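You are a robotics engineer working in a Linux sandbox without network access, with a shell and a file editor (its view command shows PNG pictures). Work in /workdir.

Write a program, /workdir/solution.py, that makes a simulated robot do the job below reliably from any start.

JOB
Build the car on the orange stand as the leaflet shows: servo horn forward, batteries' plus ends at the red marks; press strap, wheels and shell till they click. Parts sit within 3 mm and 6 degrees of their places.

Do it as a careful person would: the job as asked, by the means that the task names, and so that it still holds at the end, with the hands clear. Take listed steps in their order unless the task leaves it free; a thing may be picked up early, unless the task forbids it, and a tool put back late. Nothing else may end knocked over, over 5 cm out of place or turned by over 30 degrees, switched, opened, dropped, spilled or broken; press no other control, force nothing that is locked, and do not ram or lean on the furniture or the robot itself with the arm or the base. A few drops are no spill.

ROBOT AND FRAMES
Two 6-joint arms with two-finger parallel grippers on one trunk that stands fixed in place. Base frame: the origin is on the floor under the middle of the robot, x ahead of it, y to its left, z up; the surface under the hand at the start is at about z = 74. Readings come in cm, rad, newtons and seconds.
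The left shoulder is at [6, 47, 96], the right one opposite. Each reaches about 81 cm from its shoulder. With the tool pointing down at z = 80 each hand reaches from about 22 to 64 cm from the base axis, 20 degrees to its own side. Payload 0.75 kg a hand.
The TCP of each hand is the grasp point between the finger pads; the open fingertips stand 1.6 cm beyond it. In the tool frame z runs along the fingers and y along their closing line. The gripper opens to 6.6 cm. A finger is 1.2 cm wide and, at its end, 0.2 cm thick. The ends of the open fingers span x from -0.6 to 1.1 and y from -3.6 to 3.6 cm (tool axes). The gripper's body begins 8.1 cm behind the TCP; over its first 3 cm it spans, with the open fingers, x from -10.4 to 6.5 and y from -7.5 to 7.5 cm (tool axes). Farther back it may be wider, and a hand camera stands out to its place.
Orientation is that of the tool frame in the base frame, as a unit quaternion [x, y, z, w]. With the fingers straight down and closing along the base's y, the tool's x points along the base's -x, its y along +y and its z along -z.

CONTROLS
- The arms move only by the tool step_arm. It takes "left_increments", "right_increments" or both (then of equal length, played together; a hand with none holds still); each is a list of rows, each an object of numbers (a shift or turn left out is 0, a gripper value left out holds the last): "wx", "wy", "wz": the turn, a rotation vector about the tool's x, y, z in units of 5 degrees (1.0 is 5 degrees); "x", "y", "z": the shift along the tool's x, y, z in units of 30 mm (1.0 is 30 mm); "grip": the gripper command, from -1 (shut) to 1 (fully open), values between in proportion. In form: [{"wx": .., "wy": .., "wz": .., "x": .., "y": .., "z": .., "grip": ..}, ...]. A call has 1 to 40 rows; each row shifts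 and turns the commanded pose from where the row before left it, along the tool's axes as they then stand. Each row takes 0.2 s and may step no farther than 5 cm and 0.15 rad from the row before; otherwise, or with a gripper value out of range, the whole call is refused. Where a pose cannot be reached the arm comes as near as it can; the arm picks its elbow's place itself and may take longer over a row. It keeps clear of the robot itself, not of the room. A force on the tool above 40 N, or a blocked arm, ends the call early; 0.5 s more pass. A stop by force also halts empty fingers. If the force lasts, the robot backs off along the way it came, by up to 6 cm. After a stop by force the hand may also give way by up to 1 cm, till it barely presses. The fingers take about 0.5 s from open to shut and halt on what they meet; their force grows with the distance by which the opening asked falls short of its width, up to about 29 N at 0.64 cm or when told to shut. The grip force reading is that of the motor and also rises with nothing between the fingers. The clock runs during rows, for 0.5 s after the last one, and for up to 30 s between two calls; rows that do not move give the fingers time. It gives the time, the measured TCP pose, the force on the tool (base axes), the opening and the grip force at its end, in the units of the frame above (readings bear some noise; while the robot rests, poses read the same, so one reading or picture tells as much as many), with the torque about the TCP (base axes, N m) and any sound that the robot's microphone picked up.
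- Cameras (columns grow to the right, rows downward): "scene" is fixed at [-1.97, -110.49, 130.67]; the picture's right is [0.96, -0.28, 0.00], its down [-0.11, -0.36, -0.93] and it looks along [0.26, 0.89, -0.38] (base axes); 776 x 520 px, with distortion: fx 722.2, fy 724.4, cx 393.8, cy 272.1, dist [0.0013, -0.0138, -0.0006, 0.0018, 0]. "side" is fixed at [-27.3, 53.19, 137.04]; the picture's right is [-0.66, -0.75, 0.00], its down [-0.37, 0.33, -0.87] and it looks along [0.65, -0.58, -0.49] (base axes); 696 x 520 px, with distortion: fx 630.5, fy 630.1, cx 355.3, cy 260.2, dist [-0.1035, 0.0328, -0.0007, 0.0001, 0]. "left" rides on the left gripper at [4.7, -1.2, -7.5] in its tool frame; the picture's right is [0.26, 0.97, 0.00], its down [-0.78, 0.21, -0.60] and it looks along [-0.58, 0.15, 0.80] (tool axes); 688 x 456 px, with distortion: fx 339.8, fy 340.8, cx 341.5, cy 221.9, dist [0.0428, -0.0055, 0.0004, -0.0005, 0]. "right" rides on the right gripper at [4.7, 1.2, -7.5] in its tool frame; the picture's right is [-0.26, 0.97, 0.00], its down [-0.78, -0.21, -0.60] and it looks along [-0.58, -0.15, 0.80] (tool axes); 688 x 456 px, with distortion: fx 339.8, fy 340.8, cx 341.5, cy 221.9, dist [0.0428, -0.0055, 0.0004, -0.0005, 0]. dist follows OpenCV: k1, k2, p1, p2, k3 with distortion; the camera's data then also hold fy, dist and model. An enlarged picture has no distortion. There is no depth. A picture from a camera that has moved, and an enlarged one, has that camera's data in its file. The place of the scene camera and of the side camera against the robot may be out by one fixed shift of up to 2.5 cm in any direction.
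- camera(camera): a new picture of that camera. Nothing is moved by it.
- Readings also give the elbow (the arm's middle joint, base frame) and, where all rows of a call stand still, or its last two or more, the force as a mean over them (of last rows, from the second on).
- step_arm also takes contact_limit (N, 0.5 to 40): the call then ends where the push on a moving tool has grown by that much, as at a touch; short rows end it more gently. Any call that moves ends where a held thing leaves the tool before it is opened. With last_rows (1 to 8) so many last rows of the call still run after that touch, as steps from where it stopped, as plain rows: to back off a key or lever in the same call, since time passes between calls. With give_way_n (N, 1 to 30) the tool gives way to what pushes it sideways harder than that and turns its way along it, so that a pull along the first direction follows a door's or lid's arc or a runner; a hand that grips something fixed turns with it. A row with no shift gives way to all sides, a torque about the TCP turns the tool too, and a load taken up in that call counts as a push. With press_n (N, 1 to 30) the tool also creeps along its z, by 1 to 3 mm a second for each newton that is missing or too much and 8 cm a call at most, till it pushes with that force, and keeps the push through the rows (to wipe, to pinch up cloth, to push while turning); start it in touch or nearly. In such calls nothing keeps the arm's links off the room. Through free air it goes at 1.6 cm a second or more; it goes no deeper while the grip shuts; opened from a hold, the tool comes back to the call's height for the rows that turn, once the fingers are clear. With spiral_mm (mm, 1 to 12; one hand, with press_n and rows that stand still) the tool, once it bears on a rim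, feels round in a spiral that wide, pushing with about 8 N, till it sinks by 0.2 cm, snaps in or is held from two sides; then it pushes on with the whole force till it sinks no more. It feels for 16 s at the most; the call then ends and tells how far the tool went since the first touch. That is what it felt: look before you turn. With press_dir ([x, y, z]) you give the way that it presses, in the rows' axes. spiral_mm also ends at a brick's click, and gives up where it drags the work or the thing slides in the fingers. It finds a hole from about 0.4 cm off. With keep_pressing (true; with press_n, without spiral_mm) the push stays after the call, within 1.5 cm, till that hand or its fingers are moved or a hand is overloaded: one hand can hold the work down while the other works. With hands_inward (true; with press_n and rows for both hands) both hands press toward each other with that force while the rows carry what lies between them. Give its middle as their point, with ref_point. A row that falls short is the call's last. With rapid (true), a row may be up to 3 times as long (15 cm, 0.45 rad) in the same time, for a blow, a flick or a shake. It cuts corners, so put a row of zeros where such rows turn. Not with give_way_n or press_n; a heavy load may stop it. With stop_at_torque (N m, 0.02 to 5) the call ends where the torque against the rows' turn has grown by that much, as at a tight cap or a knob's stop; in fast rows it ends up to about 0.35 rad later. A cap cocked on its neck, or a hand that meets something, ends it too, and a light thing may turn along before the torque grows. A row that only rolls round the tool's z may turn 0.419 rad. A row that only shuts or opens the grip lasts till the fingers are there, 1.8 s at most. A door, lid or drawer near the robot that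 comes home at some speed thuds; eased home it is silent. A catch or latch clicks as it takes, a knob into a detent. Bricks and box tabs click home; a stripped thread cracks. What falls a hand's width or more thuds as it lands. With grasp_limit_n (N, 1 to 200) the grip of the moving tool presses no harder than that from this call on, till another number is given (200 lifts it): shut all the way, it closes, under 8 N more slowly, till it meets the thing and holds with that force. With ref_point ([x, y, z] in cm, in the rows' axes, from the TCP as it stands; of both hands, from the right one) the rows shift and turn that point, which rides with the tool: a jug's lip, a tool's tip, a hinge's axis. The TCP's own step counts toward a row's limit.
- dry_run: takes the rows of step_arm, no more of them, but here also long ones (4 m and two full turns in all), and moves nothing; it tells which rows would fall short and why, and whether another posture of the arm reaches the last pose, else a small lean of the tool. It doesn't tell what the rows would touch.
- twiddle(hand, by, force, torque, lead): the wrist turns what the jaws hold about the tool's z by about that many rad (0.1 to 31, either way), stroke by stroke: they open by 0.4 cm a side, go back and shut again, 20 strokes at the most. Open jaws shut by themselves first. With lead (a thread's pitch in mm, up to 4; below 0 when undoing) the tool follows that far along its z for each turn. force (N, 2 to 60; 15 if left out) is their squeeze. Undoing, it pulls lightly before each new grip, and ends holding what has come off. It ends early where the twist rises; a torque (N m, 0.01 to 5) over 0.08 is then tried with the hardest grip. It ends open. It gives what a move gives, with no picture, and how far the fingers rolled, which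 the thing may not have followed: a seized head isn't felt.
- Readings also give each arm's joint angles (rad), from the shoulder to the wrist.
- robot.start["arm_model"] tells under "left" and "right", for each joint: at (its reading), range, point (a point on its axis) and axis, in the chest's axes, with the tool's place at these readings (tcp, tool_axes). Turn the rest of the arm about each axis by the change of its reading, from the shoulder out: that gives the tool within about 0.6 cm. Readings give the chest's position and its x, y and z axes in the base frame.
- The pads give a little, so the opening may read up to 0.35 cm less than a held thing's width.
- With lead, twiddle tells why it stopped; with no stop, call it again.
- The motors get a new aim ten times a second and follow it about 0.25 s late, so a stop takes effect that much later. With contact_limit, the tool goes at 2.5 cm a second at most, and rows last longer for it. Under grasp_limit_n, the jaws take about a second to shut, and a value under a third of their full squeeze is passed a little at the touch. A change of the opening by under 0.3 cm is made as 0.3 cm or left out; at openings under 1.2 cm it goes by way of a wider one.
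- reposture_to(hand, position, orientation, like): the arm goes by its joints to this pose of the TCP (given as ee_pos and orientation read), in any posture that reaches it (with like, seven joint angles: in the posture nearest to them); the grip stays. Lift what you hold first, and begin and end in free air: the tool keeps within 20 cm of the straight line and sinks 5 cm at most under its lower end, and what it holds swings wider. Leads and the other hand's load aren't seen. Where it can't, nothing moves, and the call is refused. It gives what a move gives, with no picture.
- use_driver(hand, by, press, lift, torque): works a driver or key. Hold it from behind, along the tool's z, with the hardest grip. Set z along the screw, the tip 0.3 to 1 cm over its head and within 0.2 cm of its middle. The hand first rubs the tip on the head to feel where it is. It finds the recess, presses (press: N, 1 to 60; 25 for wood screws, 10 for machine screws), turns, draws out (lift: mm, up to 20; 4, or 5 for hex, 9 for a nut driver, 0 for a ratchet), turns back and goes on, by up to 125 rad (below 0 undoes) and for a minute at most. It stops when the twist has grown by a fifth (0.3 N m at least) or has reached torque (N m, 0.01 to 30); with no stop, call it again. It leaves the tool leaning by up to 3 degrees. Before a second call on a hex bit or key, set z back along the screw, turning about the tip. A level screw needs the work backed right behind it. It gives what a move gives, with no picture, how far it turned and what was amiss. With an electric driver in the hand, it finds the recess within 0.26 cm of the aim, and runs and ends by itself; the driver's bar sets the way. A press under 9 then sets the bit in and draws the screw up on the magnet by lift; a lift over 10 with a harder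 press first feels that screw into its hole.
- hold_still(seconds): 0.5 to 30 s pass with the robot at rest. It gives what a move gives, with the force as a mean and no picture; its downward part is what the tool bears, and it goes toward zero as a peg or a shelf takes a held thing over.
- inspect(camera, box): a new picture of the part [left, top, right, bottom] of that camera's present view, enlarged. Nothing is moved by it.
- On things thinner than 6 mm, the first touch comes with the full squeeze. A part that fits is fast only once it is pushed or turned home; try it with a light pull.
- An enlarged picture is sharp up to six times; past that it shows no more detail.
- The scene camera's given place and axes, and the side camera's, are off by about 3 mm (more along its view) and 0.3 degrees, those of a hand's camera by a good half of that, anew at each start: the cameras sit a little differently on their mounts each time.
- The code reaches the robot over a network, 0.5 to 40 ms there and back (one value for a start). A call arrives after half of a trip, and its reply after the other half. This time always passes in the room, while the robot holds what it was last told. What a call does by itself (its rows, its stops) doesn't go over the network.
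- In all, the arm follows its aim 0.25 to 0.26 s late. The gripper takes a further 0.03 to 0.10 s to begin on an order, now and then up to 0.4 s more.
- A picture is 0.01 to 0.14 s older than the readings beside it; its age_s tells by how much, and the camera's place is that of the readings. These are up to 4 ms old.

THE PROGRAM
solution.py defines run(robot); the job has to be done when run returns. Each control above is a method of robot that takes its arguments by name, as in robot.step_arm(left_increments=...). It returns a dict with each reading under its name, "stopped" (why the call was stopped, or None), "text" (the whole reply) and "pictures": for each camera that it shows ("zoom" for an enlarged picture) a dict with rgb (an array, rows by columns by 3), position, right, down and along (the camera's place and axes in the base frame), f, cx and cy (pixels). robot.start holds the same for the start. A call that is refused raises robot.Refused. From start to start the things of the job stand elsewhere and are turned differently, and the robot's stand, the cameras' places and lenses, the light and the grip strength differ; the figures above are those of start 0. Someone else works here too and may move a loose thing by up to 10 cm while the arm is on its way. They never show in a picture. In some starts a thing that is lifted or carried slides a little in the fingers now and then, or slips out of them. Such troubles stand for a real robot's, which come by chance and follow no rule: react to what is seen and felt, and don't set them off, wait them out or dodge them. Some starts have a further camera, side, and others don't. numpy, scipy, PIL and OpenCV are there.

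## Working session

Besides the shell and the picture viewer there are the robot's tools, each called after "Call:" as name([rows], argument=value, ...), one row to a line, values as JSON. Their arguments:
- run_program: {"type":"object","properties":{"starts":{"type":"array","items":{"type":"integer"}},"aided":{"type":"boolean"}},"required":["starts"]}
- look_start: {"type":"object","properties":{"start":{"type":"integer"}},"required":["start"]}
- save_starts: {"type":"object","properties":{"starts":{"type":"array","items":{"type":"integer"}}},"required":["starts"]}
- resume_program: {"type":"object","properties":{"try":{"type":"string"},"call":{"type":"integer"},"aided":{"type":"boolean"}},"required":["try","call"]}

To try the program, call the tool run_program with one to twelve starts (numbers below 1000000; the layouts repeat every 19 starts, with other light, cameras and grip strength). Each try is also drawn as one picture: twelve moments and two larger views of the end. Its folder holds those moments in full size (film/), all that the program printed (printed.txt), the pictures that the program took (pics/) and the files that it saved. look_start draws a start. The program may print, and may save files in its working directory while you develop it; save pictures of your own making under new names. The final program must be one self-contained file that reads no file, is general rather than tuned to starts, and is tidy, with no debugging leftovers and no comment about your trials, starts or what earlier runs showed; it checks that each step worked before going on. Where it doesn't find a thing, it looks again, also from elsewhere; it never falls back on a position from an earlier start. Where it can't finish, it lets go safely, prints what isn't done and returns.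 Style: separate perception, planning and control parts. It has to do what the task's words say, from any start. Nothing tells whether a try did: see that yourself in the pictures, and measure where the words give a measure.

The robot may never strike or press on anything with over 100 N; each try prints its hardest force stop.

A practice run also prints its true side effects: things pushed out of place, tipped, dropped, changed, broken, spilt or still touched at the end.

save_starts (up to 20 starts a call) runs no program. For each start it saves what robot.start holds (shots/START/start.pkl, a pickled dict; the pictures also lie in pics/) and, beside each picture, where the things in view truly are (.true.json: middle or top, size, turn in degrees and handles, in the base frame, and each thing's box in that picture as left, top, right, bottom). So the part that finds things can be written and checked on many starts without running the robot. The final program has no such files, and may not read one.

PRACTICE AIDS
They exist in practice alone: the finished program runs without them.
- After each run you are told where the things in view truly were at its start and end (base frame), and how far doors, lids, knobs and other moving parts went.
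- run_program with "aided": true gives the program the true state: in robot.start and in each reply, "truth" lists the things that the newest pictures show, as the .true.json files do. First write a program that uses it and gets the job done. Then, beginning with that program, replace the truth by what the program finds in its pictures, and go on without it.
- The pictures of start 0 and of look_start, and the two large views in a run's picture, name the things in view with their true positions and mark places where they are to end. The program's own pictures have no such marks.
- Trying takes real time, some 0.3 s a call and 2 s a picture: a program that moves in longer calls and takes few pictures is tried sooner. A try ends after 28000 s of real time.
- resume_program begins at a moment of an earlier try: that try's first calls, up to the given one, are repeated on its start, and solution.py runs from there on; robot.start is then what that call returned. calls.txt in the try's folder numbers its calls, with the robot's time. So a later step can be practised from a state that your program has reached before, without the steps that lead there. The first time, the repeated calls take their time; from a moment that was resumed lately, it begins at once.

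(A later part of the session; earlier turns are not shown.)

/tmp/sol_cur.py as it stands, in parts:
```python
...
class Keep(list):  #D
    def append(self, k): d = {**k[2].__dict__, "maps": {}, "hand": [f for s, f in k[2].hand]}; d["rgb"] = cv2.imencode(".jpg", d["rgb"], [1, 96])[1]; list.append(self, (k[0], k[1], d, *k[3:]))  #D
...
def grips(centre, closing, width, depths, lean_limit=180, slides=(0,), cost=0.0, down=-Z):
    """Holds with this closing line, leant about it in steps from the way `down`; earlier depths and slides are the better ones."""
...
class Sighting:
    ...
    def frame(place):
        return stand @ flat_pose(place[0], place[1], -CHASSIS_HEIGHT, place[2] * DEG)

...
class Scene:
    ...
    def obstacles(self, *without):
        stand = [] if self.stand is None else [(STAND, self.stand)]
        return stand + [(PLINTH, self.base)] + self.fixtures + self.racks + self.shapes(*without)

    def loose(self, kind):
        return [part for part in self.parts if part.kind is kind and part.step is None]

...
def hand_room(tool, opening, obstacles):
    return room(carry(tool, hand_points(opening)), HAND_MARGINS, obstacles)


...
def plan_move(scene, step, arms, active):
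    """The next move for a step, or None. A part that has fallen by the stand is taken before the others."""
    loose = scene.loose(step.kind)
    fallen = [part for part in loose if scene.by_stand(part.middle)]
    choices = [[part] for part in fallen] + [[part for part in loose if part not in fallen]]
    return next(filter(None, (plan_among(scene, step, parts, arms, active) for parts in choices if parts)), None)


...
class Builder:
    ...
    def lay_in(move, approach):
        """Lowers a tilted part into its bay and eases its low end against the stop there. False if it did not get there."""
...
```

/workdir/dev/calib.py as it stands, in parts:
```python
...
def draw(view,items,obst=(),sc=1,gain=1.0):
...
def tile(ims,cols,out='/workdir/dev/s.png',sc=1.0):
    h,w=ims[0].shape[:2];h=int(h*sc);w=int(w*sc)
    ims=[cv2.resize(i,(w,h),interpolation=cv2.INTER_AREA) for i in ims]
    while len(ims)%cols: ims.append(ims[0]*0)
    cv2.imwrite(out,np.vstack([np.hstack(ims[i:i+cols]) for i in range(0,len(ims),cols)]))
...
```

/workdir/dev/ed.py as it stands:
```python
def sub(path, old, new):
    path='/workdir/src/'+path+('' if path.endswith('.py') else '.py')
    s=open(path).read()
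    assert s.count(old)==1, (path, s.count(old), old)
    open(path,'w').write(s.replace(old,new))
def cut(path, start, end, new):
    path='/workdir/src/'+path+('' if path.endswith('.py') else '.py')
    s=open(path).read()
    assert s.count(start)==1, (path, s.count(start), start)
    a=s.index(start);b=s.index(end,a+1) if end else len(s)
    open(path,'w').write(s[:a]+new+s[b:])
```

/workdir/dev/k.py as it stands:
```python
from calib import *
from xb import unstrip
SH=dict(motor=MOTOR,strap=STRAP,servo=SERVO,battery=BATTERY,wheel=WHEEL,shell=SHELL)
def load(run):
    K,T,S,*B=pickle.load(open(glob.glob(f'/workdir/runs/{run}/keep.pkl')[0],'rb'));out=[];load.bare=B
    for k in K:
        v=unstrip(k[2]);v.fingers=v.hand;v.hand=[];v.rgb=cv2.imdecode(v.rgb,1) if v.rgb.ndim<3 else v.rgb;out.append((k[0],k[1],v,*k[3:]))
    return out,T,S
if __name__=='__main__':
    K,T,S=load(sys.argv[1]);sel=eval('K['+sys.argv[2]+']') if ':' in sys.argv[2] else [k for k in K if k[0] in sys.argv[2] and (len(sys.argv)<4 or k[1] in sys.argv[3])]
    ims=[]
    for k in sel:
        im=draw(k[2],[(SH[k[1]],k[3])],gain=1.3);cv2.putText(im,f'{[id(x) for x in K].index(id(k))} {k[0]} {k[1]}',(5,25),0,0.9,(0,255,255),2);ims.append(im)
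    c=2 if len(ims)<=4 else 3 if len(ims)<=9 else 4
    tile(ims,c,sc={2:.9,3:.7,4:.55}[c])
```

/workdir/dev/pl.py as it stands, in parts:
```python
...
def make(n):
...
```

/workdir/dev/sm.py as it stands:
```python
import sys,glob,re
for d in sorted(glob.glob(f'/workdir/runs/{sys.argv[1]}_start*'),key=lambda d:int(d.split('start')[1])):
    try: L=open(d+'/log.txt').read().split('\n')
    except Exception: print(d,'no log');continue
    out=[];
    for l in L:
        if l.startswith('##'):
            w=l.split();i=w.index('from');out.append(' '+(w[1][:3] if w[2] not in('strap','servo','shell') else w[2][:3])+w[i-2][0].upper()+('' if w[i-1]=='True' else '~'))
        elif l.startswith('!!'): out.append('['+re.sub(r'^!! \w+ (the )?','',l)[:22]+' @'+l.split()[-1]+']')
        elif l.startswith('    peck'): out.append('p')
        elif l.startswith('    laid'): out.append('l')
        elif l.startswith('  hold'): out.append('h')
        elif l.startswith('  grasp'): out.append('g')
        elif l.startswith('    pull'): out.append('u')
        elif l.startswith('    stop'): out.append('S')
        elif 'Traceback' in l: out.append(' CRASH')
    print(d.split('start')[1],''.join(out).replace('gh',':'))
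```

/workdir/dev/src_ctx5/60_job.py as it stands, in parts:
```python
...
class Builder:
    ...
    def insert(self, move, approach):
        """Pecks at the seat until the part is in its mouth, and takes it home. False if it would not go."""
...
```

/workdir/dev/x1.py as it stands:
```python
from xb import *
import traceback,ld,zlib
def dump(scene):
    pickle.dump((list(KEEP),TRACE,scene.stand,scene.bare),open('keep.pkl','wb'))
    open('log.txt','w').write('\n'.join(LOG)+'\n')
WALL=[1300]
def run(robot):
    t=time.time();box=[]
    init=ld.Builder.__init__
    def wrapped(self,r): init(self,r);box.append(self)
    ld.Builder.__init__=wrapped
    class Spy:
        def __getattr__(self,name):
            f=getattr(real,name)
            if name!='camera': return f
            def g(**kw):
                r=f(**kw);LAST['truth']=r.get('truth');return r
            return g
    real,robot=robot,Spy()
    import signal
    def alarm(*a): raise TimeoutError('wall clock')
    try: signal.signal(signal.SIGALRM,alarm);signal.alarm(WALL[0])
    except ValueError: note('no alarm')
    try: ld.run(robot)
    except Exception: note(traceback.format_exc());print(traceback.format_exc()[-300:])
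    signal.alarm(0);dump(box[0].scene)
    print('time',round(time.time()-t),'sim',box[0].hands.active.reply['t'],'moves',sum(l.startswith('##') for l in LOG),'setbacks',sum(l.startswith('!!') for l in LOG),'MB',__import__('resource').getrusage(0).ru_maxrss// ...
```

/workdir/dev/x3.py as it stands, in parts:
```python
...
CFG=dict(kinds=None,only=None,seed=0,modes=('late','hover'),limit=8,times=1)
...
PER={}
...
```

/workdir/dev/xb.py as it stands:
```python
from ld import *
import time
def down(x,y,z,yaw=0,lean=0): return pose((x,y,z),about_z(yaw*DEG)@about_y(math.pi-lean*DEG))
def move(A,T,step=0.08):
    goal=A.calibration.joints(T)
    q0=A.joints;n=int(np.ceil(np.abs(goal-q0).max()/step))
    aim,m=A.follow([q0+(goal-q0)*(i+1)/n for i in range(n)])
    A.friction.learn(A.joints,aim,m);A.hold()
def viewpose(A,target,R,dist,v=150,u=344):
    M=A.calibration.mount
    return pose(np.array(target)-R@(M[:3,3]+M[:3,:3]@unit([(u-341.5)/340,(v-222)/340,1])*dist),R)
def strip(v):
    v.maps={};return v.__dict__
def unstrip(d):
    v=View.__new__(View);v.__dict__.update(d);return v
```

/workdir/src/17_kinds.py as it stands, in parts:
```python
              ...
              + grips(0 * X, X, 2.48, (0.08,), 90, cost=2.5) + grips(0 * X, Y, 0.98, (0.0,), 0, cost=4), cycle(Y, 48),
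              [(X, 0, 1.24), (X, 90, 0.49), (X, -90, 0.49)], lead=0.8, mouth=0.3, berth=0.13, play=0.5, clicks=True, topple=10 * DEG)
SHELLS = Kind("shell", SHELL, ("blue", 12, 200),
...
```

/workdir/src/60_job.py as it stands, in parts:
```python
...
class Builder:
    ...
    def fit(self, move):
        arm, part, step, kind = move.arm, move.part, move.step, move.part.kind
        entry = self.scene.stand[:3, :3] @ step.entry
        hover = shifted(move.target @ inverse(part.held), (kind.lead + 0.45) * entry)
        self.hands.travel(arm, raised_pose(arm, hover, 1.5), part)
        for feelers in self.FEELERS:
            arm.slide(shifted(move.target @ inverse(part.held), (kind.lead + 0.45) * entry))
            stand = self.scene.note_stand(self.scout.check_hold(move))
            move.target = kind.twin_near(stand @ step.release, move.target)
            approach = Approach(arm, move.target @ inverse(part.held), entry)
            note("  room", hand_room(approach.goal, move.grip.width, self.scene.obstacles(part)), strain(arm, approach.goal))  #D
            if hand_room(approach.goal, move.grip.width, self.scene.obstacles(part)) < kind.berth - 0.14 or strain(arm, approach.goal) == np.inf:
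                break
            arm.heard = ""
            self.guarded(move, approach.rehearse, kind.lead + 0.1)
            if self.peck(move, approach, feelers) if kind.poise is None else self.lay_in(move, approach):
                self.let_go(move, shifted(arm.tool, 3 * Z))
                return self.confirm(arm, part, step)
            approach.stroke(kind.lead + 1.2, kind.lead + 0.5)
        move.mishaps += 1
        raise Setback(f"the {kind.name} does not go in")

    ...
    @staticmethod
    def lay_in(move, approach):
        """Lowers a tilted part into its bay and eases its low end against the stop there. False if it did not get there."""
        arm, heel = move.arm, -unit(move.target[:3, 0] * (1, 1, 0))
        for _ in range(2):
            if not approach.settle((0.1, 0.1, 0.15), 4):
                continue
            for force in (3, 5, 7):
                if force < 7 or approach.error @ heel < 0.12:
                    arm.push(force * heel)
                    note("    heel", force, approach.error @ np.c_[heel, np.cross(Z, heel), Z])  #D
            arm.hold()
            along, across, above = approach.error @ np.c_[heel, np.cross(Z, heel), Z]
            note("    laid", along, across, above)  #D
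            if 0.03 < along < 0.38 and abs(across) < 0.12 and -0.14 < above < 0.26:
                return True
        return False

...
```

```bash
cd /workdir; cat > dev/e.py <<'EOF'
from ed import *
sub('60_job','        for feelers in self.FEELERS:\n','        for failures, feelers in enumerate(self.FEELERS):\n')
sub('60_job','else self.lay_in(move, approach):','else self.lay_in(move, approach, 0.14 + 0.06 * failures):')
sub('60_job','''    def lay_in(move, approach):
        """Lowers a tilted part into its bay and eases its low end against the stop there. False if it did not get there."""''','''    def lay_in(move, approach, sag):
        """Lowers a tilted part into its bay and eases its low end against the stop there. False if it did not get there,
        or if the hand sank by more than `sag` meanwhile."""''')
sub('60_job','-0.14 < above < 0.26','-sag < above < 0.26')
EOF
dev/r e.py; cd dev; cat > o10.py <<'EOF'
from k import *
K,T,S=load('039_start135')
ks=[k for k in K if k[0]=='seat' and k[1]=='battery'][-8:][:4]
tile([draw(k[2],[],gain=1.3) for k in ks],2,sc=.8)
EOF
./r o10.py; cat > ../solution.py <<'EOF'
import sys; sys.path.insert(0,'/workdir/dev')
from x1 import run
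# dev
EOF
```

```text
(no output)
```

View /workdir/dev/s.png

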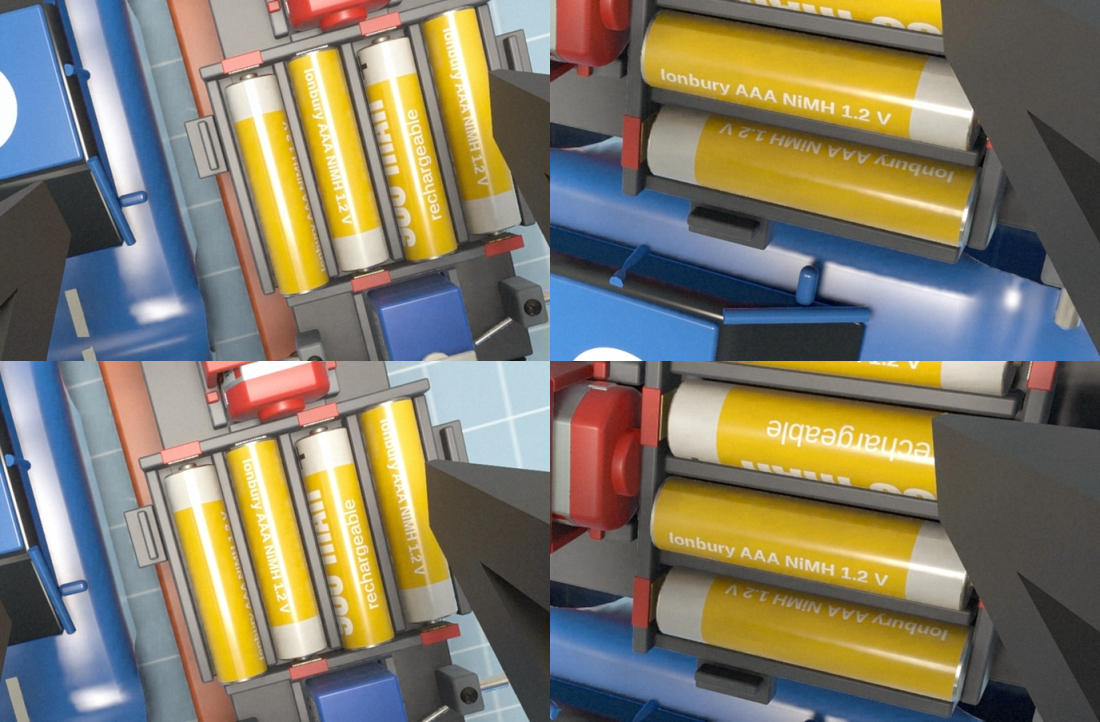

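Call:
run_program(starts=[140,134,148,137], aided=true)

```text
start 140: the program ran to its end; ended at 918 s after 482 calls; force stops 1, the hardest at 40 N; side effects: none; picture: runs/041_start140/film.png
truly, at the start (base frame, cm): club motor middle [23.9, -11.8, 74.8], turned -146.0 degrees; steering servo middle [29.4, 5.4, 74.9], turned -39.0 degrees; race battery middle [43.5, -14.6, 74.9], turned 90.0 degrees; race battery middle [43.5, -18.8, 74.9], turned 90.0 degrees; race battery middle [43.5, -23.0, 74.9], turned 90.0 degrees; race battery middle [43.5, -27.2, 74.9], turned 90.0 degrees; motor strap middle [36.5, 10.8, 74.6], turned 52.0 degrees; race wheel middle [29.5, -14.7, 75.6], turned 0.0 degrees; race wheel middle [29.5, -19.3, 75.6], turned 0.0 degrees; race wheel middle [29.5, 19.3, 75.6], turned -180.0 degrees; race wheel middle [29.5, 14.7, 75.6], turned -180.0 degrees; blue body shell middle [52.2, 32.9, 75.9], turned -12.0 degrees; model car leaflet middle [56.0, 0.5, 88.3], turned -90.0 degrees
truly, at the end (base frame, cm): club motor middle [42.1, 0.0, 80.0], turned -180.0 degrees; steering servo middle [34.0, 0.0, 80.2], turned 91.0 degrees; race battery middle [37.7, -0.6, 79.8], turned 90.0 degrees; race battery middle [37.7, 2.1, 79.8], turned 90.0 degrees; race battery middle [37.8, 0.7, 79.8], turned -90.0 degrees; race battery middle [37.8, -2.0, 79.8], turned -90.0 degrees; motor strap middle [41.8, 0.0, 80.4], turned 90.0 degrees; race wheel middle [34.1, -3.0, 80.0], turned 0.0 degrees; race wheel middle [43.5, -3.0, 80.0], turned 0.0 degrees; race wheel middle [43.5, 3.0, 80.0], turned -180.0 degrees; race wheel middle [34.1, 3.0, 80.0], turned -180.0 degrees; blue body shell middle [38.7, 0.0,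 81.1], turned 90.0 degrees; white paint pot middle [53.8, -47.8, 76.2], turned -87.0 degrees; green paint pot middle [53.0, -53.0, 76.2], turned -85.0 degrees; junior prize cup middle [46.5, -67.5, 78.9], turned -81.0 degrees; red paint pot middle [58.5, -45.5, 76.2], turned -110.0 degrees
The car is built.
time 462 sim 918.0 moves 12 setbacks 1 MB 288

start 134: the program ran to its end; ended at 1201 s after 632 calls; force stops 0; side effects: none; picture: runs/041_start134/film.png
truly, at the start (base frame, cm): club motor middle [48.4, 16.8, 74.8], turned -90.0 degrees; steering servo middle [49.4, -0.9, 74.9], turned -79.0 degrees; race battery middle [58.5, -29.6, 74.9], turned 90.0 degrees; race battery middle [58.5, -33.8, 74.9], turned 90.0 degrees; race battery middle [58.5, -38.0, 74.9], turned 90.0 degrees; race battery middle [58.5, -42.2, 74.9], turned 90.0 degrees; motor strap middle [62.2, 11.6, 74.6], turned 51.0 degrees; race wheel middle [44.5, -29.7, 75.6], turned 0.0 degrees; race wheel middle [44.5, -34.3, 75.6], turned 0.0 degrees; race wheel middle [44.5, 4.3, 75.6], turned 180.0 degrees; race wheel middle [44.5, -0.3, 75.6], turned 180.0 degrees; blue body shell middle [53.3, 26.9, 75.9], turned -73.0 degrees; model car leaflet middle [70.7, -19.7, 88.3], turned -88.0 degrees
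truly, at the end (base frame, cm): club motor middle [57.2, -15.0, 80.0], turned -180.0 degrees; steering servo middle [49.1, -15.0, 80.2], turned 91.0 degrees; race battery middle [52.7, -13.0, 79.8], turned 90.0 degrees; race battery middle [52.7, -15.7, 79.8], turned 90.0 degrees; race battery middle [52.8, -17.1, 79.8], turned -90.0 degrees; race battery middle [52.8, -14.3, 79.8], turned -90.0 degrees; motor strap middle [56.8, -15.0, 80.4], turned 90.0 degrees; race wheel middle [49.1, -18.0, 80.0], turned 0.0 degrees; race wheel middle [58.5, -18.0, 80.0], turned 0.0 degrees; race wheel middle [58.5, -12.0, 80.0], turned -180.0 degrees; race wheel middle [49.1, -12.0, 80.0], turned -180.0 degrees; blue body shell middle [53.7, -15.0, 81.1], turned 90.0 degrees
The car is built.
time 598 sim 1201.4 moves 16 setbacks 0 MB 256

start 148: the program ran to its end; ended at 1031 s after 562 calls; force stops 0; side effects: none; picture: runs/041_start148/film.png
truly, at the start (base frame, cm): club motor middle [26.8, 20.1, 74.8], turned -81.0 degrees; steering servo middle [29.4, -0.8, 74.9], turned 119.0 degrees; race battery middle [43.5, -24.6, 74.9], turned 90.0 degrees; race battery middle [43.5, -28.8, 74.9], turned 90.0 degrees; race battery middle [43.5, -33.0, 74.9], turned 90.0 degrees; race battery middle [43.5, -37.2, 74.9], turned 90.0 degrees; motor strap middle [37.3, -1.7, 74.6], turned -47.0 degrees; race wheel middle [29.5, -24.7, 75.6], turned 0.0 degrees; race wheel middle [29.5, -29.3, 75.6], turned 0.0 degrees; race wheel middle [29.5, 9.3, 75.6], turned -180.0 degrees; race wheel middle [29.5, 4.7, 75.6], turned -180.0 degrees; blue body shell middle [36.2, 34.7, 75.9], turned -73.0 degrees; model car leaflet middle [56.4, -6.0, 88.3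], turned -89.0 degrees
truly, at the end (base frame, cm): club motor middle [42.1, -10.0, 80.0], turned -180.0 degrees; steering servo middle [34.0, -10.0, 80.2], turned 90.0 degrees; race battery middle [37.7, -10.6, 79.8], turned 91.0 degrees; race battery middle [37.7, -7.9, 79.8], turned 90.0 degrees; race battery middle [37.8, -12.1, 79.8], turned -90.0 degrees; race battery middle [37.8, -9.3, 79.8], turned -90.0 degrees; motor strap middle [41.8, -10.0, 80.4], turned -90.0 degrees; race wheel middle [34.1, -13.0, 80.0], turned 0.0 degrees; race wheel middle [43.5, -13.0, 80.0], turned 0.0 degrees; race wheel middle [43.5, -7.0, 80.0], turned -180.0 degrees; race wheel middle [34.1, -7.0, 80.0], turned -180.0 degrees; blue body shell middle [38.7, -10.0, 81.1], turned 90.0 degrees; white paint pot middle [53.8, -57.8, 76.2], turned -87.0 degrees; green paint pot middle [53.0, -63.0, 76.2], turned -85.0 degrees; red paint pot middle [58.5, -55.5, 76.2], turned -110.0 degrees; blue paint pot middle [59.2, -60.0, 76.2], turned -115.0 degrees
The car is built.
time 521 sim 1031.3 moves 15 setbacks 1 MB 243

start 137: the program ran to its end; ended at 1254 s after 684 calls; force stops 1, the hardest at 40 N; side effects: none; picture: runs/041_start137/film.png
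truly, at the start (base frame, cm): club motor middle [27.8, 23.4, 74.8], turned -47.0 degrees; steering servo middle [39.9, 9.2, 74.9], turned -14.0 degrees; race battery middle [43.5, -19.6, 74.9], turned 90.0 degrees; race battery middle [43.5, -23.8, 74.9], turned 90.0 degrees; race battery middle [43.5, -28.0, 74.9], turned 90.0 degrees; race battery middle [43.5, -32.2, 74.9], turned 90.0 degrees; motor strap middle [26.9, -1.1, 74.6], turned -51.0 degrees; race wheel middle [29.5, -19.7, 75.6], turned 0.0 degrees; race wheel middle [29.5, -24.3, 75.6], turned 0.0 degrees; race wheel middle [29.5, 14.3, 75.6], turned 180.0 degrees; race wheel middle [29.5, 9.7, 75.6], turned 180.0 degrees; blue body shell middle [46.4, 27.0, 75.9], turned 107.0 degrees; model car leaflet middle [55.8, -5.7, 88.3], turned -91.0 degrees
truly, at the end (base frame, cm): steering servo middle [34.0, -5.0, 80.2], turned 90.0 degrees; race battery middle [37.8, -4.3, 79.8], turned -90.0 degrees; race battery middle [37.8, -3.0, 79.8], turned 90.0 degrees; race battery middle [37.7, -5.7, 79.8], turned 90.0 degrees; race battery middle [37.8, -7.1, 79.8], turned -90.0 degrees; motor strap middle [41.8, -5.0, 80.4], turned 91.0 degrees; race wheel middle [34.1, -8.0, 80.0], turned 0.0 degrees; race wheel middle [43.5, -8.0, 80.0], turned 0.0 degrees; race wheel middle [43.5, -2.0, 80.0], turned 180.0 degrees; race wheel middle [34.1, -2.0, 80.0], turned 180.0 degrees; blue body shell middle [38.7, -5.0, 81.1], turned 91.0 degrees; white paint pot middle [53.8, -52.8, 76.2], turned -87.0 degrees; green paint pot middle [53.0, -58.0, 76.2], turned -85.0 degrees; junior prize cup middle [46.5, -72.5, 78.9], turned -81.0 degrees; red paint pot middle [58.5, -50.5, 76.2], turned -110.0 degrees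; blue paint pot middle [59.2, -55.0, 76.2], turned -115.0 degrees
The car is built.
time 642 sim 1254.2 moves 17 setbacks 3 MB 237
```

```bash
cd /workdir; python dev/sm.py 041; grep -n -B3 -A6 "!!" runs/041_start137/log.txt runs/041_start140/log.txt runs/041_start148/log.txt | grep -v "settle\|route" | cut -c14-230; grep -n "seated motor" runs/041_start137/log.txt
```

```text
134  motL~: motR:l strL~: strR:p serR~: serR:pp batR:ll batR:l batR:l batR:llhl froR:p reaR:p froR:p reaR:p sheL~: sheR:p
137  motL~: motR:l strR:p serL:pp batR:l batR:l batR:l batR:l froR:[wheel does not go in c @264]h froR:pppph[wheel does not go in c @321]h froR:[wheel does not go in c @342]h froR:p reaR:p froL:ppppS reaL:p sheL~: sheR:p
140  motR:l strL:p serL:p batR:l batR:ll batR:l batR:[stopped in row 4 (ri: @194] froR:p reaR:pS froL:p reaL:pppp sheL:p
148  motL~: motR:l strR:p serR:p batR[battery has moved call @134] batR:l batR:l batR:l batR:l froR:pp reaR:p froR:p reaR:p sheL~: sheR:p
t137/log.txt-181-   spokes 0.94 4.66
t137/log.txt-182-  stand [-0.01  0.04 -0.05] 0.30 0.78
t137/log.txt-183-  room -0.01 0.29
t137/log.txt:184:!! Setback the wheel does not go in call 264
t137/log.txt-186-  hold [ 0.03  0.   -0.01] [0.16 1.15 0.26] 0.96 0.93 1.00
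t137/log.txt-187-   spokes 1.39 4.81

t137/log.txt-214-   spokes 0.92 4.56
t137/log.txt-215-  stand [-0.    0.02 -0.03] 0.37 0.80
t137/log.txt-216-  room -0.01 0.30
t137/log.txt:217:!! Setback the wheel does not go in call 321
t137/log.txt-219-  hold [ 0.01 -0.   -0.01] [ 0.1  -0.25  0.17] 0.93 0.94 1.00
t137/log.txt-220-   spokes 1.38 4.52
t137/log.txt-223-## front left wheel right True from [ 31.98 -19.73  75.6 ] to [36.57 -7.99 80.02] cost 0.54 call 331

t137/log.txt-231-   spokes 0.98 4.69
t137/log.txt-232-  stand [ 0.01  0.02 -0.03] 0.33 0.78
t137/log.txt-233-  room -0.02 0.31
t137/log.txt:234:!! Setback the wheel does not go in call 342
t137/log.txt-236-  hold [ 0.04  0.01 -0.04] [0.07 0.9  0.21] 0.96 0.92 1.00
t137/log.txt-237-   spokes 1.38 4.78
t137/log.txt-240-## front left wheel right True from [ 32.1  -19.67  75.59] to [36.58 -7.99 80.01] cost 0.55 call 352

t140/log.txt-140-  stand [ 0.01 -0.01  0.02] 0.13 0.87
t140/log.txt-141-  room 0.44 2.39
t140/log.txt:143:!! Interrupted stopped in row 4 (right hand): the held thing left the tool; the commanded pose is now the measured one call 194
t140/log.txt-144- search ['battery'] [36.55  3.3 ] right True
t140/log.txt-145-   askew battery [36.31  3.14 79.62] yaw -1 up 0.98  0.88 0.62 0.85 [([37.7, -0.6, 79.8], 90, 90.0), ([37.7, 2.1, 79.8], 90, 90.0), ([37.8, 0.7, 79.8], 90, -90.0), ([37.8, -2.0, 79.8], 90, -90.0)]
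t140/log.txt-146-## front left wheel right True from [ 27.95 -13.72  75.63] to [32.57 -2.01 80.07] cost 0.52 call 198
t140/log.txt-147-   see wheel [ 27.98 -13.72  75.63] yaw 179 up 1.00  0.97 0.98 1.00
t140/log.txt-148-   spokes 1.53 4.61

t148/log.txt-92-  seated steering servo [-0.04 -0.01 -0.02] 0.09 0.88 0.76 1.00 [(-10.0, 80.2, 0)]
t148/log.txt-93-## battery in bay 1 right True from [ 43.31 -27.84  74.92] to [ 38.06 -11.05  80.3 ] cost 0.26 call 133
t148/log.txt-94-   see battery [ 44.03 -27.82  74.92] yaw 0 up 1.00  0.84 0.77 1.00
t148/log.txt:95:!! Setback the battery has moved call 134
t148/log.txt-96-## battery in bay 1 right True from [ 44.09 -31.98  74.92] to [ 38.06 -11.05  80.3 ] cost 0.37 call 135
t148/log.txt-97-   see battery [ 44.1  -32.04  74.92] yaw 0 up 1.00  0.94 0.59 1.00
51:  seated motor [-0.    0.03  0.02] 0.07 0.78 0.74 1.00 [(-5.0, 80.0, 0)]
```

```bash
cd /workdir; sed -n 174,262p runs/041_start137/log.txt | grep -v "settle\|route\|spokes" | cut -c1-170; grep -n -A24 "## rear right wheel" runs/041_start140/log.txt | grep -v "settle\|route\|spokes" | cut -c1-170;  grep -A34 "## front right wheel" runs/041_start137/log.txt | grep -v "settle\|route\|spokes" | cut -c1-170; grep -h "room" runs/04[01]_*/log.txt runs/039*/log.txt | awk '{print $2}' | sort -n | head -20 | tr '\n' ' '
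```

```text
   see wheel [ 31.99 -19.71  75.62] yaw -179 up 1.00  0.97 0.97 1.00
  grasp 2.38 2.48 from 4.28 [ 0.11 -0.    0.06]
  hold [-0.02  0.   -0.11] [ 0.17  0.58 -0.02] 0.97 0.78 0.99
  stand [-0.01  0.04 -0.05] 0.30 0.78
  room -0.01 0.29
!! Setback the wheel does not go in call 264
  hold [ 0.03  0.   -0.01] [0.16 1.15 0.26] 0.96 0.93 1.00
## front left wheel right True from [ 31.99 -19.71  75.62] to [36.57 -8.   80.05] cost 0.54 call 278
   see wheel [ 31.98 -19.73  75.6 ] yaw -179 up 1.00  0.97 0.98 1.00
  grasp 2.38 2.48 from 4.28 [-0.11  0.03  0.05]
  hold [-0.04 -0.   -0.1 ] [0.07 0.48 0.08] 0.98 0.76 0.99
  stand [-0.    0.02 -0.03] 0.24 0.77
  room -0.00 0.30
    peck [ 0.03 -0.38 -0.02] [array([0.06, 0.04, 0.06]), array([0.04, 0.1 , 0.11])]
    push [ 0.01 -0.35 -0.03] [-1.9, -7.9, 1.1] 
    peck [ 0.03 -0.36 -0.01] [array([0.04, 0.1 , 0.11]), array([0.12, 0.16, 0.11])]
    push [ 0.01 -0.35 -0.02] [0.9, -5.5, -2.1] 
    peck [ 0.01 -0.36 -0.03] [array([0.12, 0.16, 0.11]), array([ 0.06,  0.04, -0.01])]
    push [-0.01 -0.34 -0.04] [0.1, -4.8, -1.0] 
    peck [-0.01 -0.36 -0.03] [array([ 0.06,  0.04, -0.01]), array([0.09, 0.14, 0.  ])]
    push [-0.03 -0.34 -0.05] [2.6, -2.0, 1.1] 
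  hold [ 0.  0. -0.] [ 0.03  0.09 -0.12] 0.98 0.76 0.99
  stand [-0.    0.02 -0.03] 0.37 0.80
  room -0.01 0.30
!! Setback the wheel does not go in call 321
  hold [ 0.01 -0.   -0.01] [ 0.1  -0.25  0.17] 0.93 0.94 1.00
## front left wheel right True from [ 31.98 -19.73  75.6 ] to [36.57 -7.99 80.02] cost 0.54 call 331
   see wheel [ 32.1  -19.67  75.59] yaw -179 up 1.00  0.97 0.98 1.00
  grasp 2.38 2.48 from 4.28 [-0.02 -0.07  0.1 ]
  hold [ 0.05 -0.   -0.12] [0.11 1.43 0.48] 0.97 0.77 0.99
  stand [ 0.01  0.02 -0.03] 0.33 0.78
  room -0.02 0.31
!! Setback the wheel does not go in call 342
  hold [ 0.04  0.01 -0.04] [0.07 0.9  0.21] 0.96 0.92 1.00
## front left wheel right True from [ 32.1  -19.67  75.59] to [36.58 -7.99 80.01] cost 0.55 call 352
   see wheel [ 32.04 -19.72  75.58] yaw -179 up 1.00  0.97 0.97 1.00
  grasp 2.38 2.48 from 4.28 [0.03 0.03 0.03]
  hold [ 0. -0. -0.] [0.15 0.31 0.12] 0.98 0.75 0.99
  stand [ 0.    0.01 -0.02] 0.31 0.79
  room 0.11 0.30
    peck [ 0.   -0.12 -0.02] [array([0.15, 0.17, 0.08]), array([-0.01,  0.04, -0.  ])]
    push [ 0.  -0.1  0. ] [1.0, -5.9, -1.3] 
    press 8 [ 0.01 -0.09  0.01] [-6.6, -17.3, -1.6] 
    press 11 [-0.04  0.02  0.02] [-4.1, -13.9, -0.7] snap
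## rear left wheel right True from [ 31.98 -24.25  75.63] to [46.   -7.93 80.  ] cost 0.36 call 376
   see wheel [ 31.99 -24.29  75.61] yaw -179 up 1.00  0.97 0.97 1.00
  grasp 2.38 2.48 from 4.28 [-0.01  0.01 -0.01]
201:## rear right wheel left True from [27.98 20.26 75.63] to [41.99  4.   80.04] cost 0.75 call 286
202-   see wheel [28.01 20.31 75.62] yaw 0 up 1.00  0.97 0.99 1.00
209-  grasp 2.40 2.48 from 4.28 [ 0.15  0.04 -0.06]
211-  hold [ 0.02  0.01 -0.06] [-0.1   0.47 -0.46] 0.99 0.81 0.99
213-  stand [ 0.01 -0.05 -0.01] -0.04 0.79
214-  room 0.32 0.60
215-    peck [ 0.06  0.62 -0.08] [array([ 0.09,  0.08, -0.07]), array([ 0.12,  0.  , -0.08])]
216-    push [-0.05  0.39  0.09] [-5.1, 10.8, -3.1] 
217-    peck [ 0.07  0.6  -0.06] [array([ 0.12,  0.  , -0.08]), array([0.08, 0.03, 0.03])]
218-    push [ 0.05  0.57 -0.07] [10.8, -6.5, 3.0] 
219-    peck [ 0.08  0.54 -0.06] [array([0.08, 0.03, 0.03]), array([-0.01,  0.11, -0.04])]
220-    push [ 0.06  0.51 -0.08] [7.1, -2.6, 3.3] 
221-    peck [-0.    0.23 -0.03] [array([-0.01,  0.11, -0.04]), array([-0.03,  0.05, -0.04])]
222-    push [ 0.03  0.15 -0.01] [7.0, -1.4, 2.1] 
223-    press 8 [0.04 0.12 0.  ] [1.1, 6.1, 2.3] 
224-    press 11 [-0.02  0.02  0.03] [0.7, 9.8, 1.5] snap
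225-## body shell left True from [50.72 33.97 74.  ] to [37.19  0.99 79.21] cost 1.98 call 334
## front right wheel left True from [31.95  9.7  75.63] to [36.55 -2.   80.01] cost 1.39 call 402
   see wheel [32.01  9.73 75.64] yaw 0 up 1.00  0.92 0.99 1.00
  grasp 2.38 2.48 from 4.28 [-0.08 -0.04  0.09]
  hold [-0.05  0.01  0.01] [ 0.19  1.39 -0.17] 0.97 0.76 0.99
  stand [ 0.   -0.08 -0.01] -0.07 0.67
  room 0.06 0.53
    peck [ 0.04  0.38 -0.04] [array([ 0.2 , -0.06,  0.08]), array([-0.04, -0.02, -0.01])]
    push [ 0.03  0.35 -0.04] [-4.7, 13.4, -1.0] 
    peck [ 0.07  0.45 -0.04] [array([-0.04, -0.02, -0.01]), array([ 0.08,  0.01, -0.06])]
    push [ 0.01  0.33 -0.05] [5.1, -1.5, 0.6] 
    peck [ 0.07  0.4  -0.05] [array([ 0.08,  0.01, -0.06]), array([0.1 , 0.02, 0.01])]
    push [ 0.05  0.37 -0.05] [2.0, 3.2, 0.0] 
    peck [0.   0.27 0.02] [array([0.1 , 0.02, 0.01]), array([ 0.1 , -0.02, -0.06])]
    push [0.04 0.13 0.03] [-4.6, 12.6, -2.2] 
    stop stopped in row 4 (left hand): the force on the tool passed its limit at 40 N (the readings are from after the stop); the commanded pose is now the measured one
    press 8 [0.05 0.19 0.02] [-4.3, 8.6, -2.8] 
    press 11 [0.01 0.01 0.01] [-10.3, 28.5, -4.7] snap
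## rear right wheel left True from [31.95 14.3  75.63] to [45.98 -2.   80.01] cost 2.54 call 445
   see wheel [31.97 14.32 75.62] yaw 0 up 1.00  0.93 0.97 1.00
  grasp 2.38 2.48 from 4.28 [0.1  0.08 0.02]
  hold [ 0.06  0.01 -0.09] [-0.04  0.64 -0.06] 0.91 0.75 1.00
  stand [0.02 0.04 0.04] 0.23 0.91
-0.02 -0.01 -0.01 -0.00 0.02 0.03 0.04 0.06 0.07 0.08 0.09 0.09 0.09 0.10 0.10 0.11 0.14 0.14 0.14 0.14 
```

```bash
cd /workdir; cat > dev/o10.py <<'EOF'
from pl import *
sc,arms=make(4)
for s in STEPS[:7]:
    p=sc.loose(s.kind)[0];p.step=s;p.frame=sc.stand@s.seat
sh=sc.loose(SHELLS)[0];sc.parts.remove(sh)
rack=sc.loose(WHEELS)[0]
for st in (STEPS[7],STEPS[8]):
  print(st.title)
  for d in (0.35,0.22,0.1,0.0):
    for sl in (0.1,0.25,0.38,0.5):
        out=[]
        for lean in (0,-15,15):
          for g in grips(0*X,X,2.48,(d,),15,slides=(sl,)):
            if abs(math.asin(g.frame[1,2])/DEG-lean)<1:
                for roll in (0,):
                    T=sc.stand@st.seat@g.frame
                    out.append('%5.2f'%min(hand_room(T,w,sc.obstacles()) for w in (2.48,2.48+LET_GO)))
        print(d,sl,' '.join(out),' | x-axis y',g.frame[:3,3])
EOF
dev/r o10.py; grep -h -A12 "## .* wheel" runs/0{39,41}_*/log.txt | grep "^##\|room\|peck" | awk '/^##/{printf "\n%s %s %s ",$2,$3,$5} /room/{printf "room %s:",$2} /peck/{gsub(/[][]/," ");printf " %s",$3}' | sort | awk 'NF>3'
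```

```text
front left wheel
0.35 0.1 -0.02 -0.02  0.03  0.03 -0.08 -0.04  | x-axis y [ 0.    0.19 -0.34]
0.35 0.25 -0.02 -0.02  0.05  0.05 -0.04 -0.04  | x-axis y [ 0.    0.34 -0.34]
0.35 0.38 -0.01 -0.01  0.12  0.12  0.04  0.04  | x-axis y [ 0.    0.47 -0.34]
0.35 0.5  0.11  0.11  0.12  0.12  0.09  0.12  | x-axis y [ 0.    0.59 -0.34]
0.22 0.1  0.03  0.04  0.09  0.09 -0.05 -0.01  | x-axis y [ 0.    0.16 -0.21]
0.22 0.25  0.11  0.11  0.15  0.15 -0.01 -0.01  | x-axis y [ 0.    0.31 -0.21]
0.22 0.38  0.11  0.11  0.19  0.19  0.06  0.06  | x-axis y [ 0.    0.44 -0.21]
0.22 0.5  0.11  0.11  0.24  0.24  0.16  0.17  | x-axis y [ 0.    0.56 -0.21]
0.1 0.1  0.08  0.10  0.12  0.12  0.03  0.03  | x-axis y [ 0.    0.13 -0.1 ]
0.1 0.25  0.18  0.18  0.22  0.22  0.10  0.10  | x-axis y [ 0.    0.28 -0.1 ]
0.1 0.38  0.23  0.23  0.30  0.30  0.10  0.10  | x-axis y [ 0.    0.41 -0.1 ]
0.1 0.5  0.23  0.23  0.34  0.34  0.15  0.15  | x-axis y [ 0.    0.53 -0.1 ]
0.0 0.1  0.12  0.12  0.15  0.15  0.03  0.05  | x-axis y [0.  0.1 0. ]
0.0 0.25  0.22  0.22  0.29  0.29  0.15  0.18  | x-axis y [0.   0.25 0.  ]
0.0 0.38  0.33  0.33  0.39  0.39  0.20  0.20  | x-axis y [0.   0.38 0.  ]
0.0 0.5  0.33  0.33  0.39  0.39  0.20  0.20  | x-axis y [0.  0.5 0. ]
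rear left wheel
0.35 0.1  0.24  0.45  0.53  0.53 -0.13  0.18  | x-axis y [ 0.    0.19 -0.34]
0.35 0.25  0.39  0.45  0.53  0.53  0.02  0.27  | x-axis y [ 0.    0.34 -0.34]
0.35 0.38  0.48  0.48  0.59  0.59  0.15  0.27  | x-axis y [ 0.    0.47 -0.34]
0.35 0.5  0.59  0.60  0.59  0.59  0.17  0.39  | x-axis y [ 0.    0.59 -0.34]
0.22 0.1  0.34  0.57  0.64  0.64 -0.03  0.15  | x-axis y [ 0.    0.16 -0.21]
0.22 0.25  0.39  0.58  0.66  0.66 -0.01  0.30  | x-axis y [ 0.    0.31 -0.21]
0.22 0.38  0.52  0.58  0.68  0.68  0.12  0.40  | x-axis y [ 0.    0.44 -0.21]
0.22 0.5  0.60  0.60  0.72  0.72  0.24  0.40  | x-axis y [ 0.    0.56 -0.21]
0.1 0.1  0.40  0.57  0.71  0.71  0.06  0.17  | x-axis y [ 0.    0.13 -0.1 ]
0.1 0.25  0.46  0.70  0.77  0.77  0.08  0.27  | x-axis y [ 0.    0.28 -0.1 ]
0.1 0.38  0.52  0.70  0.77  0.77  0.09  0.40  | x-axis y [ 0.    0.41 -0.1 ]
0.1 0.5  0.64  0.70  0.81  0.81  0.21  0.52  | x-axis y [ 0.    0.53 -0.1 ]
0.0 0.1  0.40  0.57  0.80  0.80  0.04  0.26  | x-axis y [0.  0.1 0. ]
0.0 0.25  0.55  0.72  0.81  0.81  0.18  0.26  | x-axis y [0.   0.25 0.  ]
0.0 0.38  0.56  0.80  0.81  0.81  0.18  0.37  | x-axis y [0.   0.38 0.  ]
0.0 0.5  0.64  0.80  0.81  0.81  0.18  0.49  | x-axis y [0.  0.5 0. ]
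front left right room -0.00:
front left right room -0.01:
front left right room -0.02:
front left right room 0.02:
front left right room 0.07: -0.32
front left right room 0.09: -0.14
front left right room 0.09: -0.16
front left right room 0.11: -0.12
front right left room 0.06: 0.38
front right left room 0.09: 0.48
front right right room 0.03:
front right right room 0.15: 0.11
front right right room 0.17: 0.47
front right right room 0.23: 0.14
rear left right room 0.19: -0.17
rear left right room 0.23: -0.14
rear left right room 0.34: -0.3
rear left right room 0.40: -0.11
rear right left room 0.22: 0.49
rear right right room 0.14: 0.08
rear right right room 0.42: 0.48
```

```bash
cd /workdir; cat > dev/o10.py <<'EOF'
from pl import *
for n in map(int,sys.argv[1:]):
  for berth in (0.13,0.25):
    WHEELS.berth=berth
    sc,arms=make(n);out=[];active=arms[0]
    for s in STEPS[:7]:
        p=sc.loose(s.kind)[0];p.step=s;p.frame=sc.stand@s.seat
    for step in STEPS[7:11]:
        for k in range(3):
            m=plan_move(sc,step,arms,active)
            if m is None: out.append('NONE');break
            active=m.arm;T=m.target@m.grip.frame
            out.append('%s%s%.1f g%s lean%d room%.2f'%(m.arm.side[0].upper(),'' if m.step else '~',m.cost,m.grip.frame[1:3,3],math.acos(min(1,-T[2,2]))/DEG,hand_room(T,2.48,sc.obstacles(m.part))))
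            if m.step: m.part.step,m.part.frame=step,sc.stand@step.seat;break
            m.part.frame=m.landing;m.part.propped=False
    print(n,berth,' | '.join(out),flush=True)
EOF
(dev/r o10.py 0 1 2 3 5 > /tmp/a.txt & dev/r o10.py 6 7 8 12 13 14 > /tmp/b.txt; wait); cat /tmp/a.txt /tmp/b.txt
```

```text
0 0.13 R0.5 g[ 0.25 -0.35] lean7 room0.16 | R0.1 g[ 0.1  -0.35] lean0 room0.24 | L1.4 g[ 0.25 -0.35] lean7 room0.16 | L2.4 g[ 0.05 -0.35] lean16 room0.17
0 0.25 R1.3 g[ 0.38 -0.22] lean7 room0.27 | R0.3 g[ 0.25 -0.35] lean0 room0.39 | L2.0 g[ 0.38 -0.35] lean15 room0.31 | L2.5 g[ 0.01 -0.34] lean16 room0.37
1 0.13 R0.6 g[ 0.25 -0.35] lean7 room0.16 | R1.5 g[ 0.1  -0.35] lean14 room0.20 | R2.1 g[ 0.25 -0.35] lean7 room0.16 | R4.9 g[ 0.34 -0.34] lean21 room0.15
1 0.25 R1.4 g[ 0.38 -0.22] lean7 room0.27 | R1.7 g[ 0.25 -0.35] lean14 room0.32 | R2.6 g[ 0.43 -0.35] lean16 room0.25 | R5.4 g[ 0.34 -0.34] lean21 room0.34
2 0.13 R0.6 g[ 0.25 -0.35] lean7 room0.16 | R2.0 g[ 0.05 -0.35] lean16 room0.17 | L3.3 g[ 0.2  -0.35] lean16 room0.19 | L7.5 g[ 0.01 -0.34] lean33 room0.13
2 0.25 R1.4 g[ 0.38 -0.22] lean7 room0.27 | R2.1 g[ 0.2  -0.35] lean16 room0.31 | L3.4 g[ 0.33 -0.35] lean16 room0.31 | L7.6 g[ 0.16 -0.34] lean33 room0.28
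3 0.13 R0.5 g[ 0.25 -0.35] lean7 room0.16 | R0.1 g[ 0.1  -0.35] lean0 room0.24 | R1.1 g[ 0.25 -0.35] lean7 room0.16 | R1.7 g[ 0.15 -0.35] lean7 room0.39
3 0.25 R1.3 g[ 0.38 -0.22] lean7 room0.27 | R0.3 g[ 0.25 -0.35] lean0 room0.39 | R1.9 g[ 0.43 -0.35] lean16 room0.25 | R1.7 g[ 0.15 -0.35] lean7 room0.39
5 0.13 R0.6 g[ 0.25 -0.35] lean7 room0.16 | R0.2 g[ 0.1  -0.35] lean0 room0.24 | R0.7 g[ 0.25 -0.35] lean7 room0.16 | R0.8 g[ 0.15 -0.35] lean7 room0.39
5 0.25 R1.4 g[ 0.38 -0.22] lean7 room0.27 | R0.3 g[ 0.1  -0.35] lean0 room0.45 | R1.5 g[ 0.38 -0.22] lean7 room0.27 | R0.8 g[ 0.15 -0.35] lean7 room0.39
6 0.13 R0.6 g[ 0.25 -0.35] lean7 room0.16 | R0.1 g[ 0.1  -0.35] lean0 room0.24 | R0.5 g[ 0.25 -0.35] lean7 room0.16 | R0.5 g[ 0.1  -0.35] lean0 room0.45
6 0.25 R1.4 g[ 0.38 -0.22] lean7 room0.27 | R0.2 g[ 0.1  -0.35] lean0 room0.45 | R1.4 g[ 0.38 -0.22] lean7 room0.27 | R0.5 g[ 0.1  -0.35] lean0 room0.45
7 0.13 R0.5 g[ 0.25 -0.35] lean7 room0.16 | R0.7 g[ 0.05 -0.35] lean10 room0.34 | L1.0 g[ 0.25 -0.35] lean7 room0.16 | L0.7 g[ 0.05 -0.35] lean10 room0.34
7 0.25 R1.3 g[ 0.38 -0.22] lean7 room0.27 | R0.7 g[ 0.05 -0.35] lean10 room0.34 | L1.8 g[ 0.38 -0.22] lean7 room0.27 | L0.7 g[ 0.05 -0.35] lean10 room0.34
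8 0.13 R0.6 g[ 0.25 -0.35] lean7 room0.16 | R0.2 g[ 0.1  -0.35] lean0 room0.24 | R1.9 g[ 0.25 -0.35] lean7 room0.16 | R2.8 g[ 0.19 -0.34] lean14 room0.26
8 0.25 R1.4 g[ 0.38 -0.22] lean7 room0.27 | R0.3 g[ 0.1  -0.35] lean0 room0.45 | R2.3 g[ 0.43 -0.35] lean16 room0.25 | R2.8 g[ 0.19 -0.34] lean14 room0.26
12 0.13 R0.6 g[ 0.25 -0.35] lean7 room0.16 | R0.4 g[ 0.1  -0.35] lean7 room0.28 | R1.1 g[ 0.25 -0.35] lean7 room0.16 | R2.2 g[ 0.15 -0.35] lean10 room0.25
12 0.25 R1.4 g[ 0.38 -0.22] lean7 room0.27 | R0.4 g[ 0.1  -0.35] lean7 room0.28 | R1.9 g[ 0.38 -0.22] lean7 room0.27 | R2.2 g[ 0.15 -0.35] lean10 room0.25
13 0.13 R0.6 g[ 0.25 -0.35] lean7 room0.16 | R0.9 g[ 0.05 -0.35] lean10 room0.34 | R2.8 g[ 0.28 -0.22] lean10 room0.18 | R5.3 g[ 0.23 -0.32] lean23 room0.17
13 0.25 R1.4 g[ 0.38 -0.22] lean7 room0.27 | R0.9 g[ 0.05 -0.35] lean10 room0.34 | R3.2 g[ 0.43 -0.35] lean16 room0.25 | R5.7 g[ 0.38 -0.32] lean23 room0.31
14 0.13 R0.6 g[ 0.25 -0.35] lean7 room0.16 | R2.0 g[ 0.05 -0.35] lean16 room0.17 | L3.3 g[ 0.2  -0.35] lean16 room0.19 | L7.5 g[ 0.01 -0.34] lean33 room0.13
14 0.25 R1.4 g[ 0.38 -0.22] lean7 room0.27 | R2.1 g[ 0.2  -0.35] lean16 room0.31 | L3.4 g[ 0.33 -0.35] lean16 room0.31 | L7.6 g[ 0.16 -0.34] lean33 room0.28
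```

```bash
cd /workdir; sed -i 's/lead=0.8, mouth=0.3, berth=0.13/lead=0.8, mouth=0.3, berth=0.24/' src/17_kinds.py; cat > solution.py <<'EOF'
import sys; sys.path.insert(0,'/workdir/dev')
from x3 import run, CFG, PER, x1
x1.WALL[0]=900
M=('late','hover','carry')
PER.update({6:dict(only=['servo','strap'],times=2,limit=5,modes=M,seed=3),8:dict(only=['wheel'],times=1,limit=7,modes=M,seed=3),
 4:dict(only=['shell'],times=4,limit=4,modes=('late','carry'),seed=3),15:dict(only=['wheel'],times=1,limit=7,modes=('late','carry'),seed=4)})
EOF
cat dev/dl.py
```

```text
import sys,glob,re
for d in sorted(glob.glob(f'/workdir/runs/{sys.argv[1]}_start*'),key=lambda d:int(d.split('start')[1])):
    if len(sys.argv)>2 and d.split('start')[1] not in sys.argv[2:]: continue
    print('==',d.split('/')[-1]);last=None;n=0
    for l in open(d+'/log.txt'):
        l=l.rstrip()
        if l.startswith('@@'): o=l[:230]
        elif l.startswith('##'):
            w=l.split();i=w.index('from');o='   '+w[i-2][0].upper()+('!' if w[i-1]=='True' else '~')+' '+re.sub(r' call.*','',' '.join(w[i+1:]))
        elif l.startswith('!!'):
            if 'forced' in l: continue
            o='     '+l[:70]
        elif l.startswith('   askew'): o='     '+re.sub(r'\[\(.*','',l)[:90]
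        elif 'Traceback' in l or 'Error' in l: o=l
        else: continue
        k=re.sub(r'[-\d. ]','',o)
        if k==last: n+=1;continue
        if n: print('        (x%d more)'%n)
        n=0;last=k;print(o)
```

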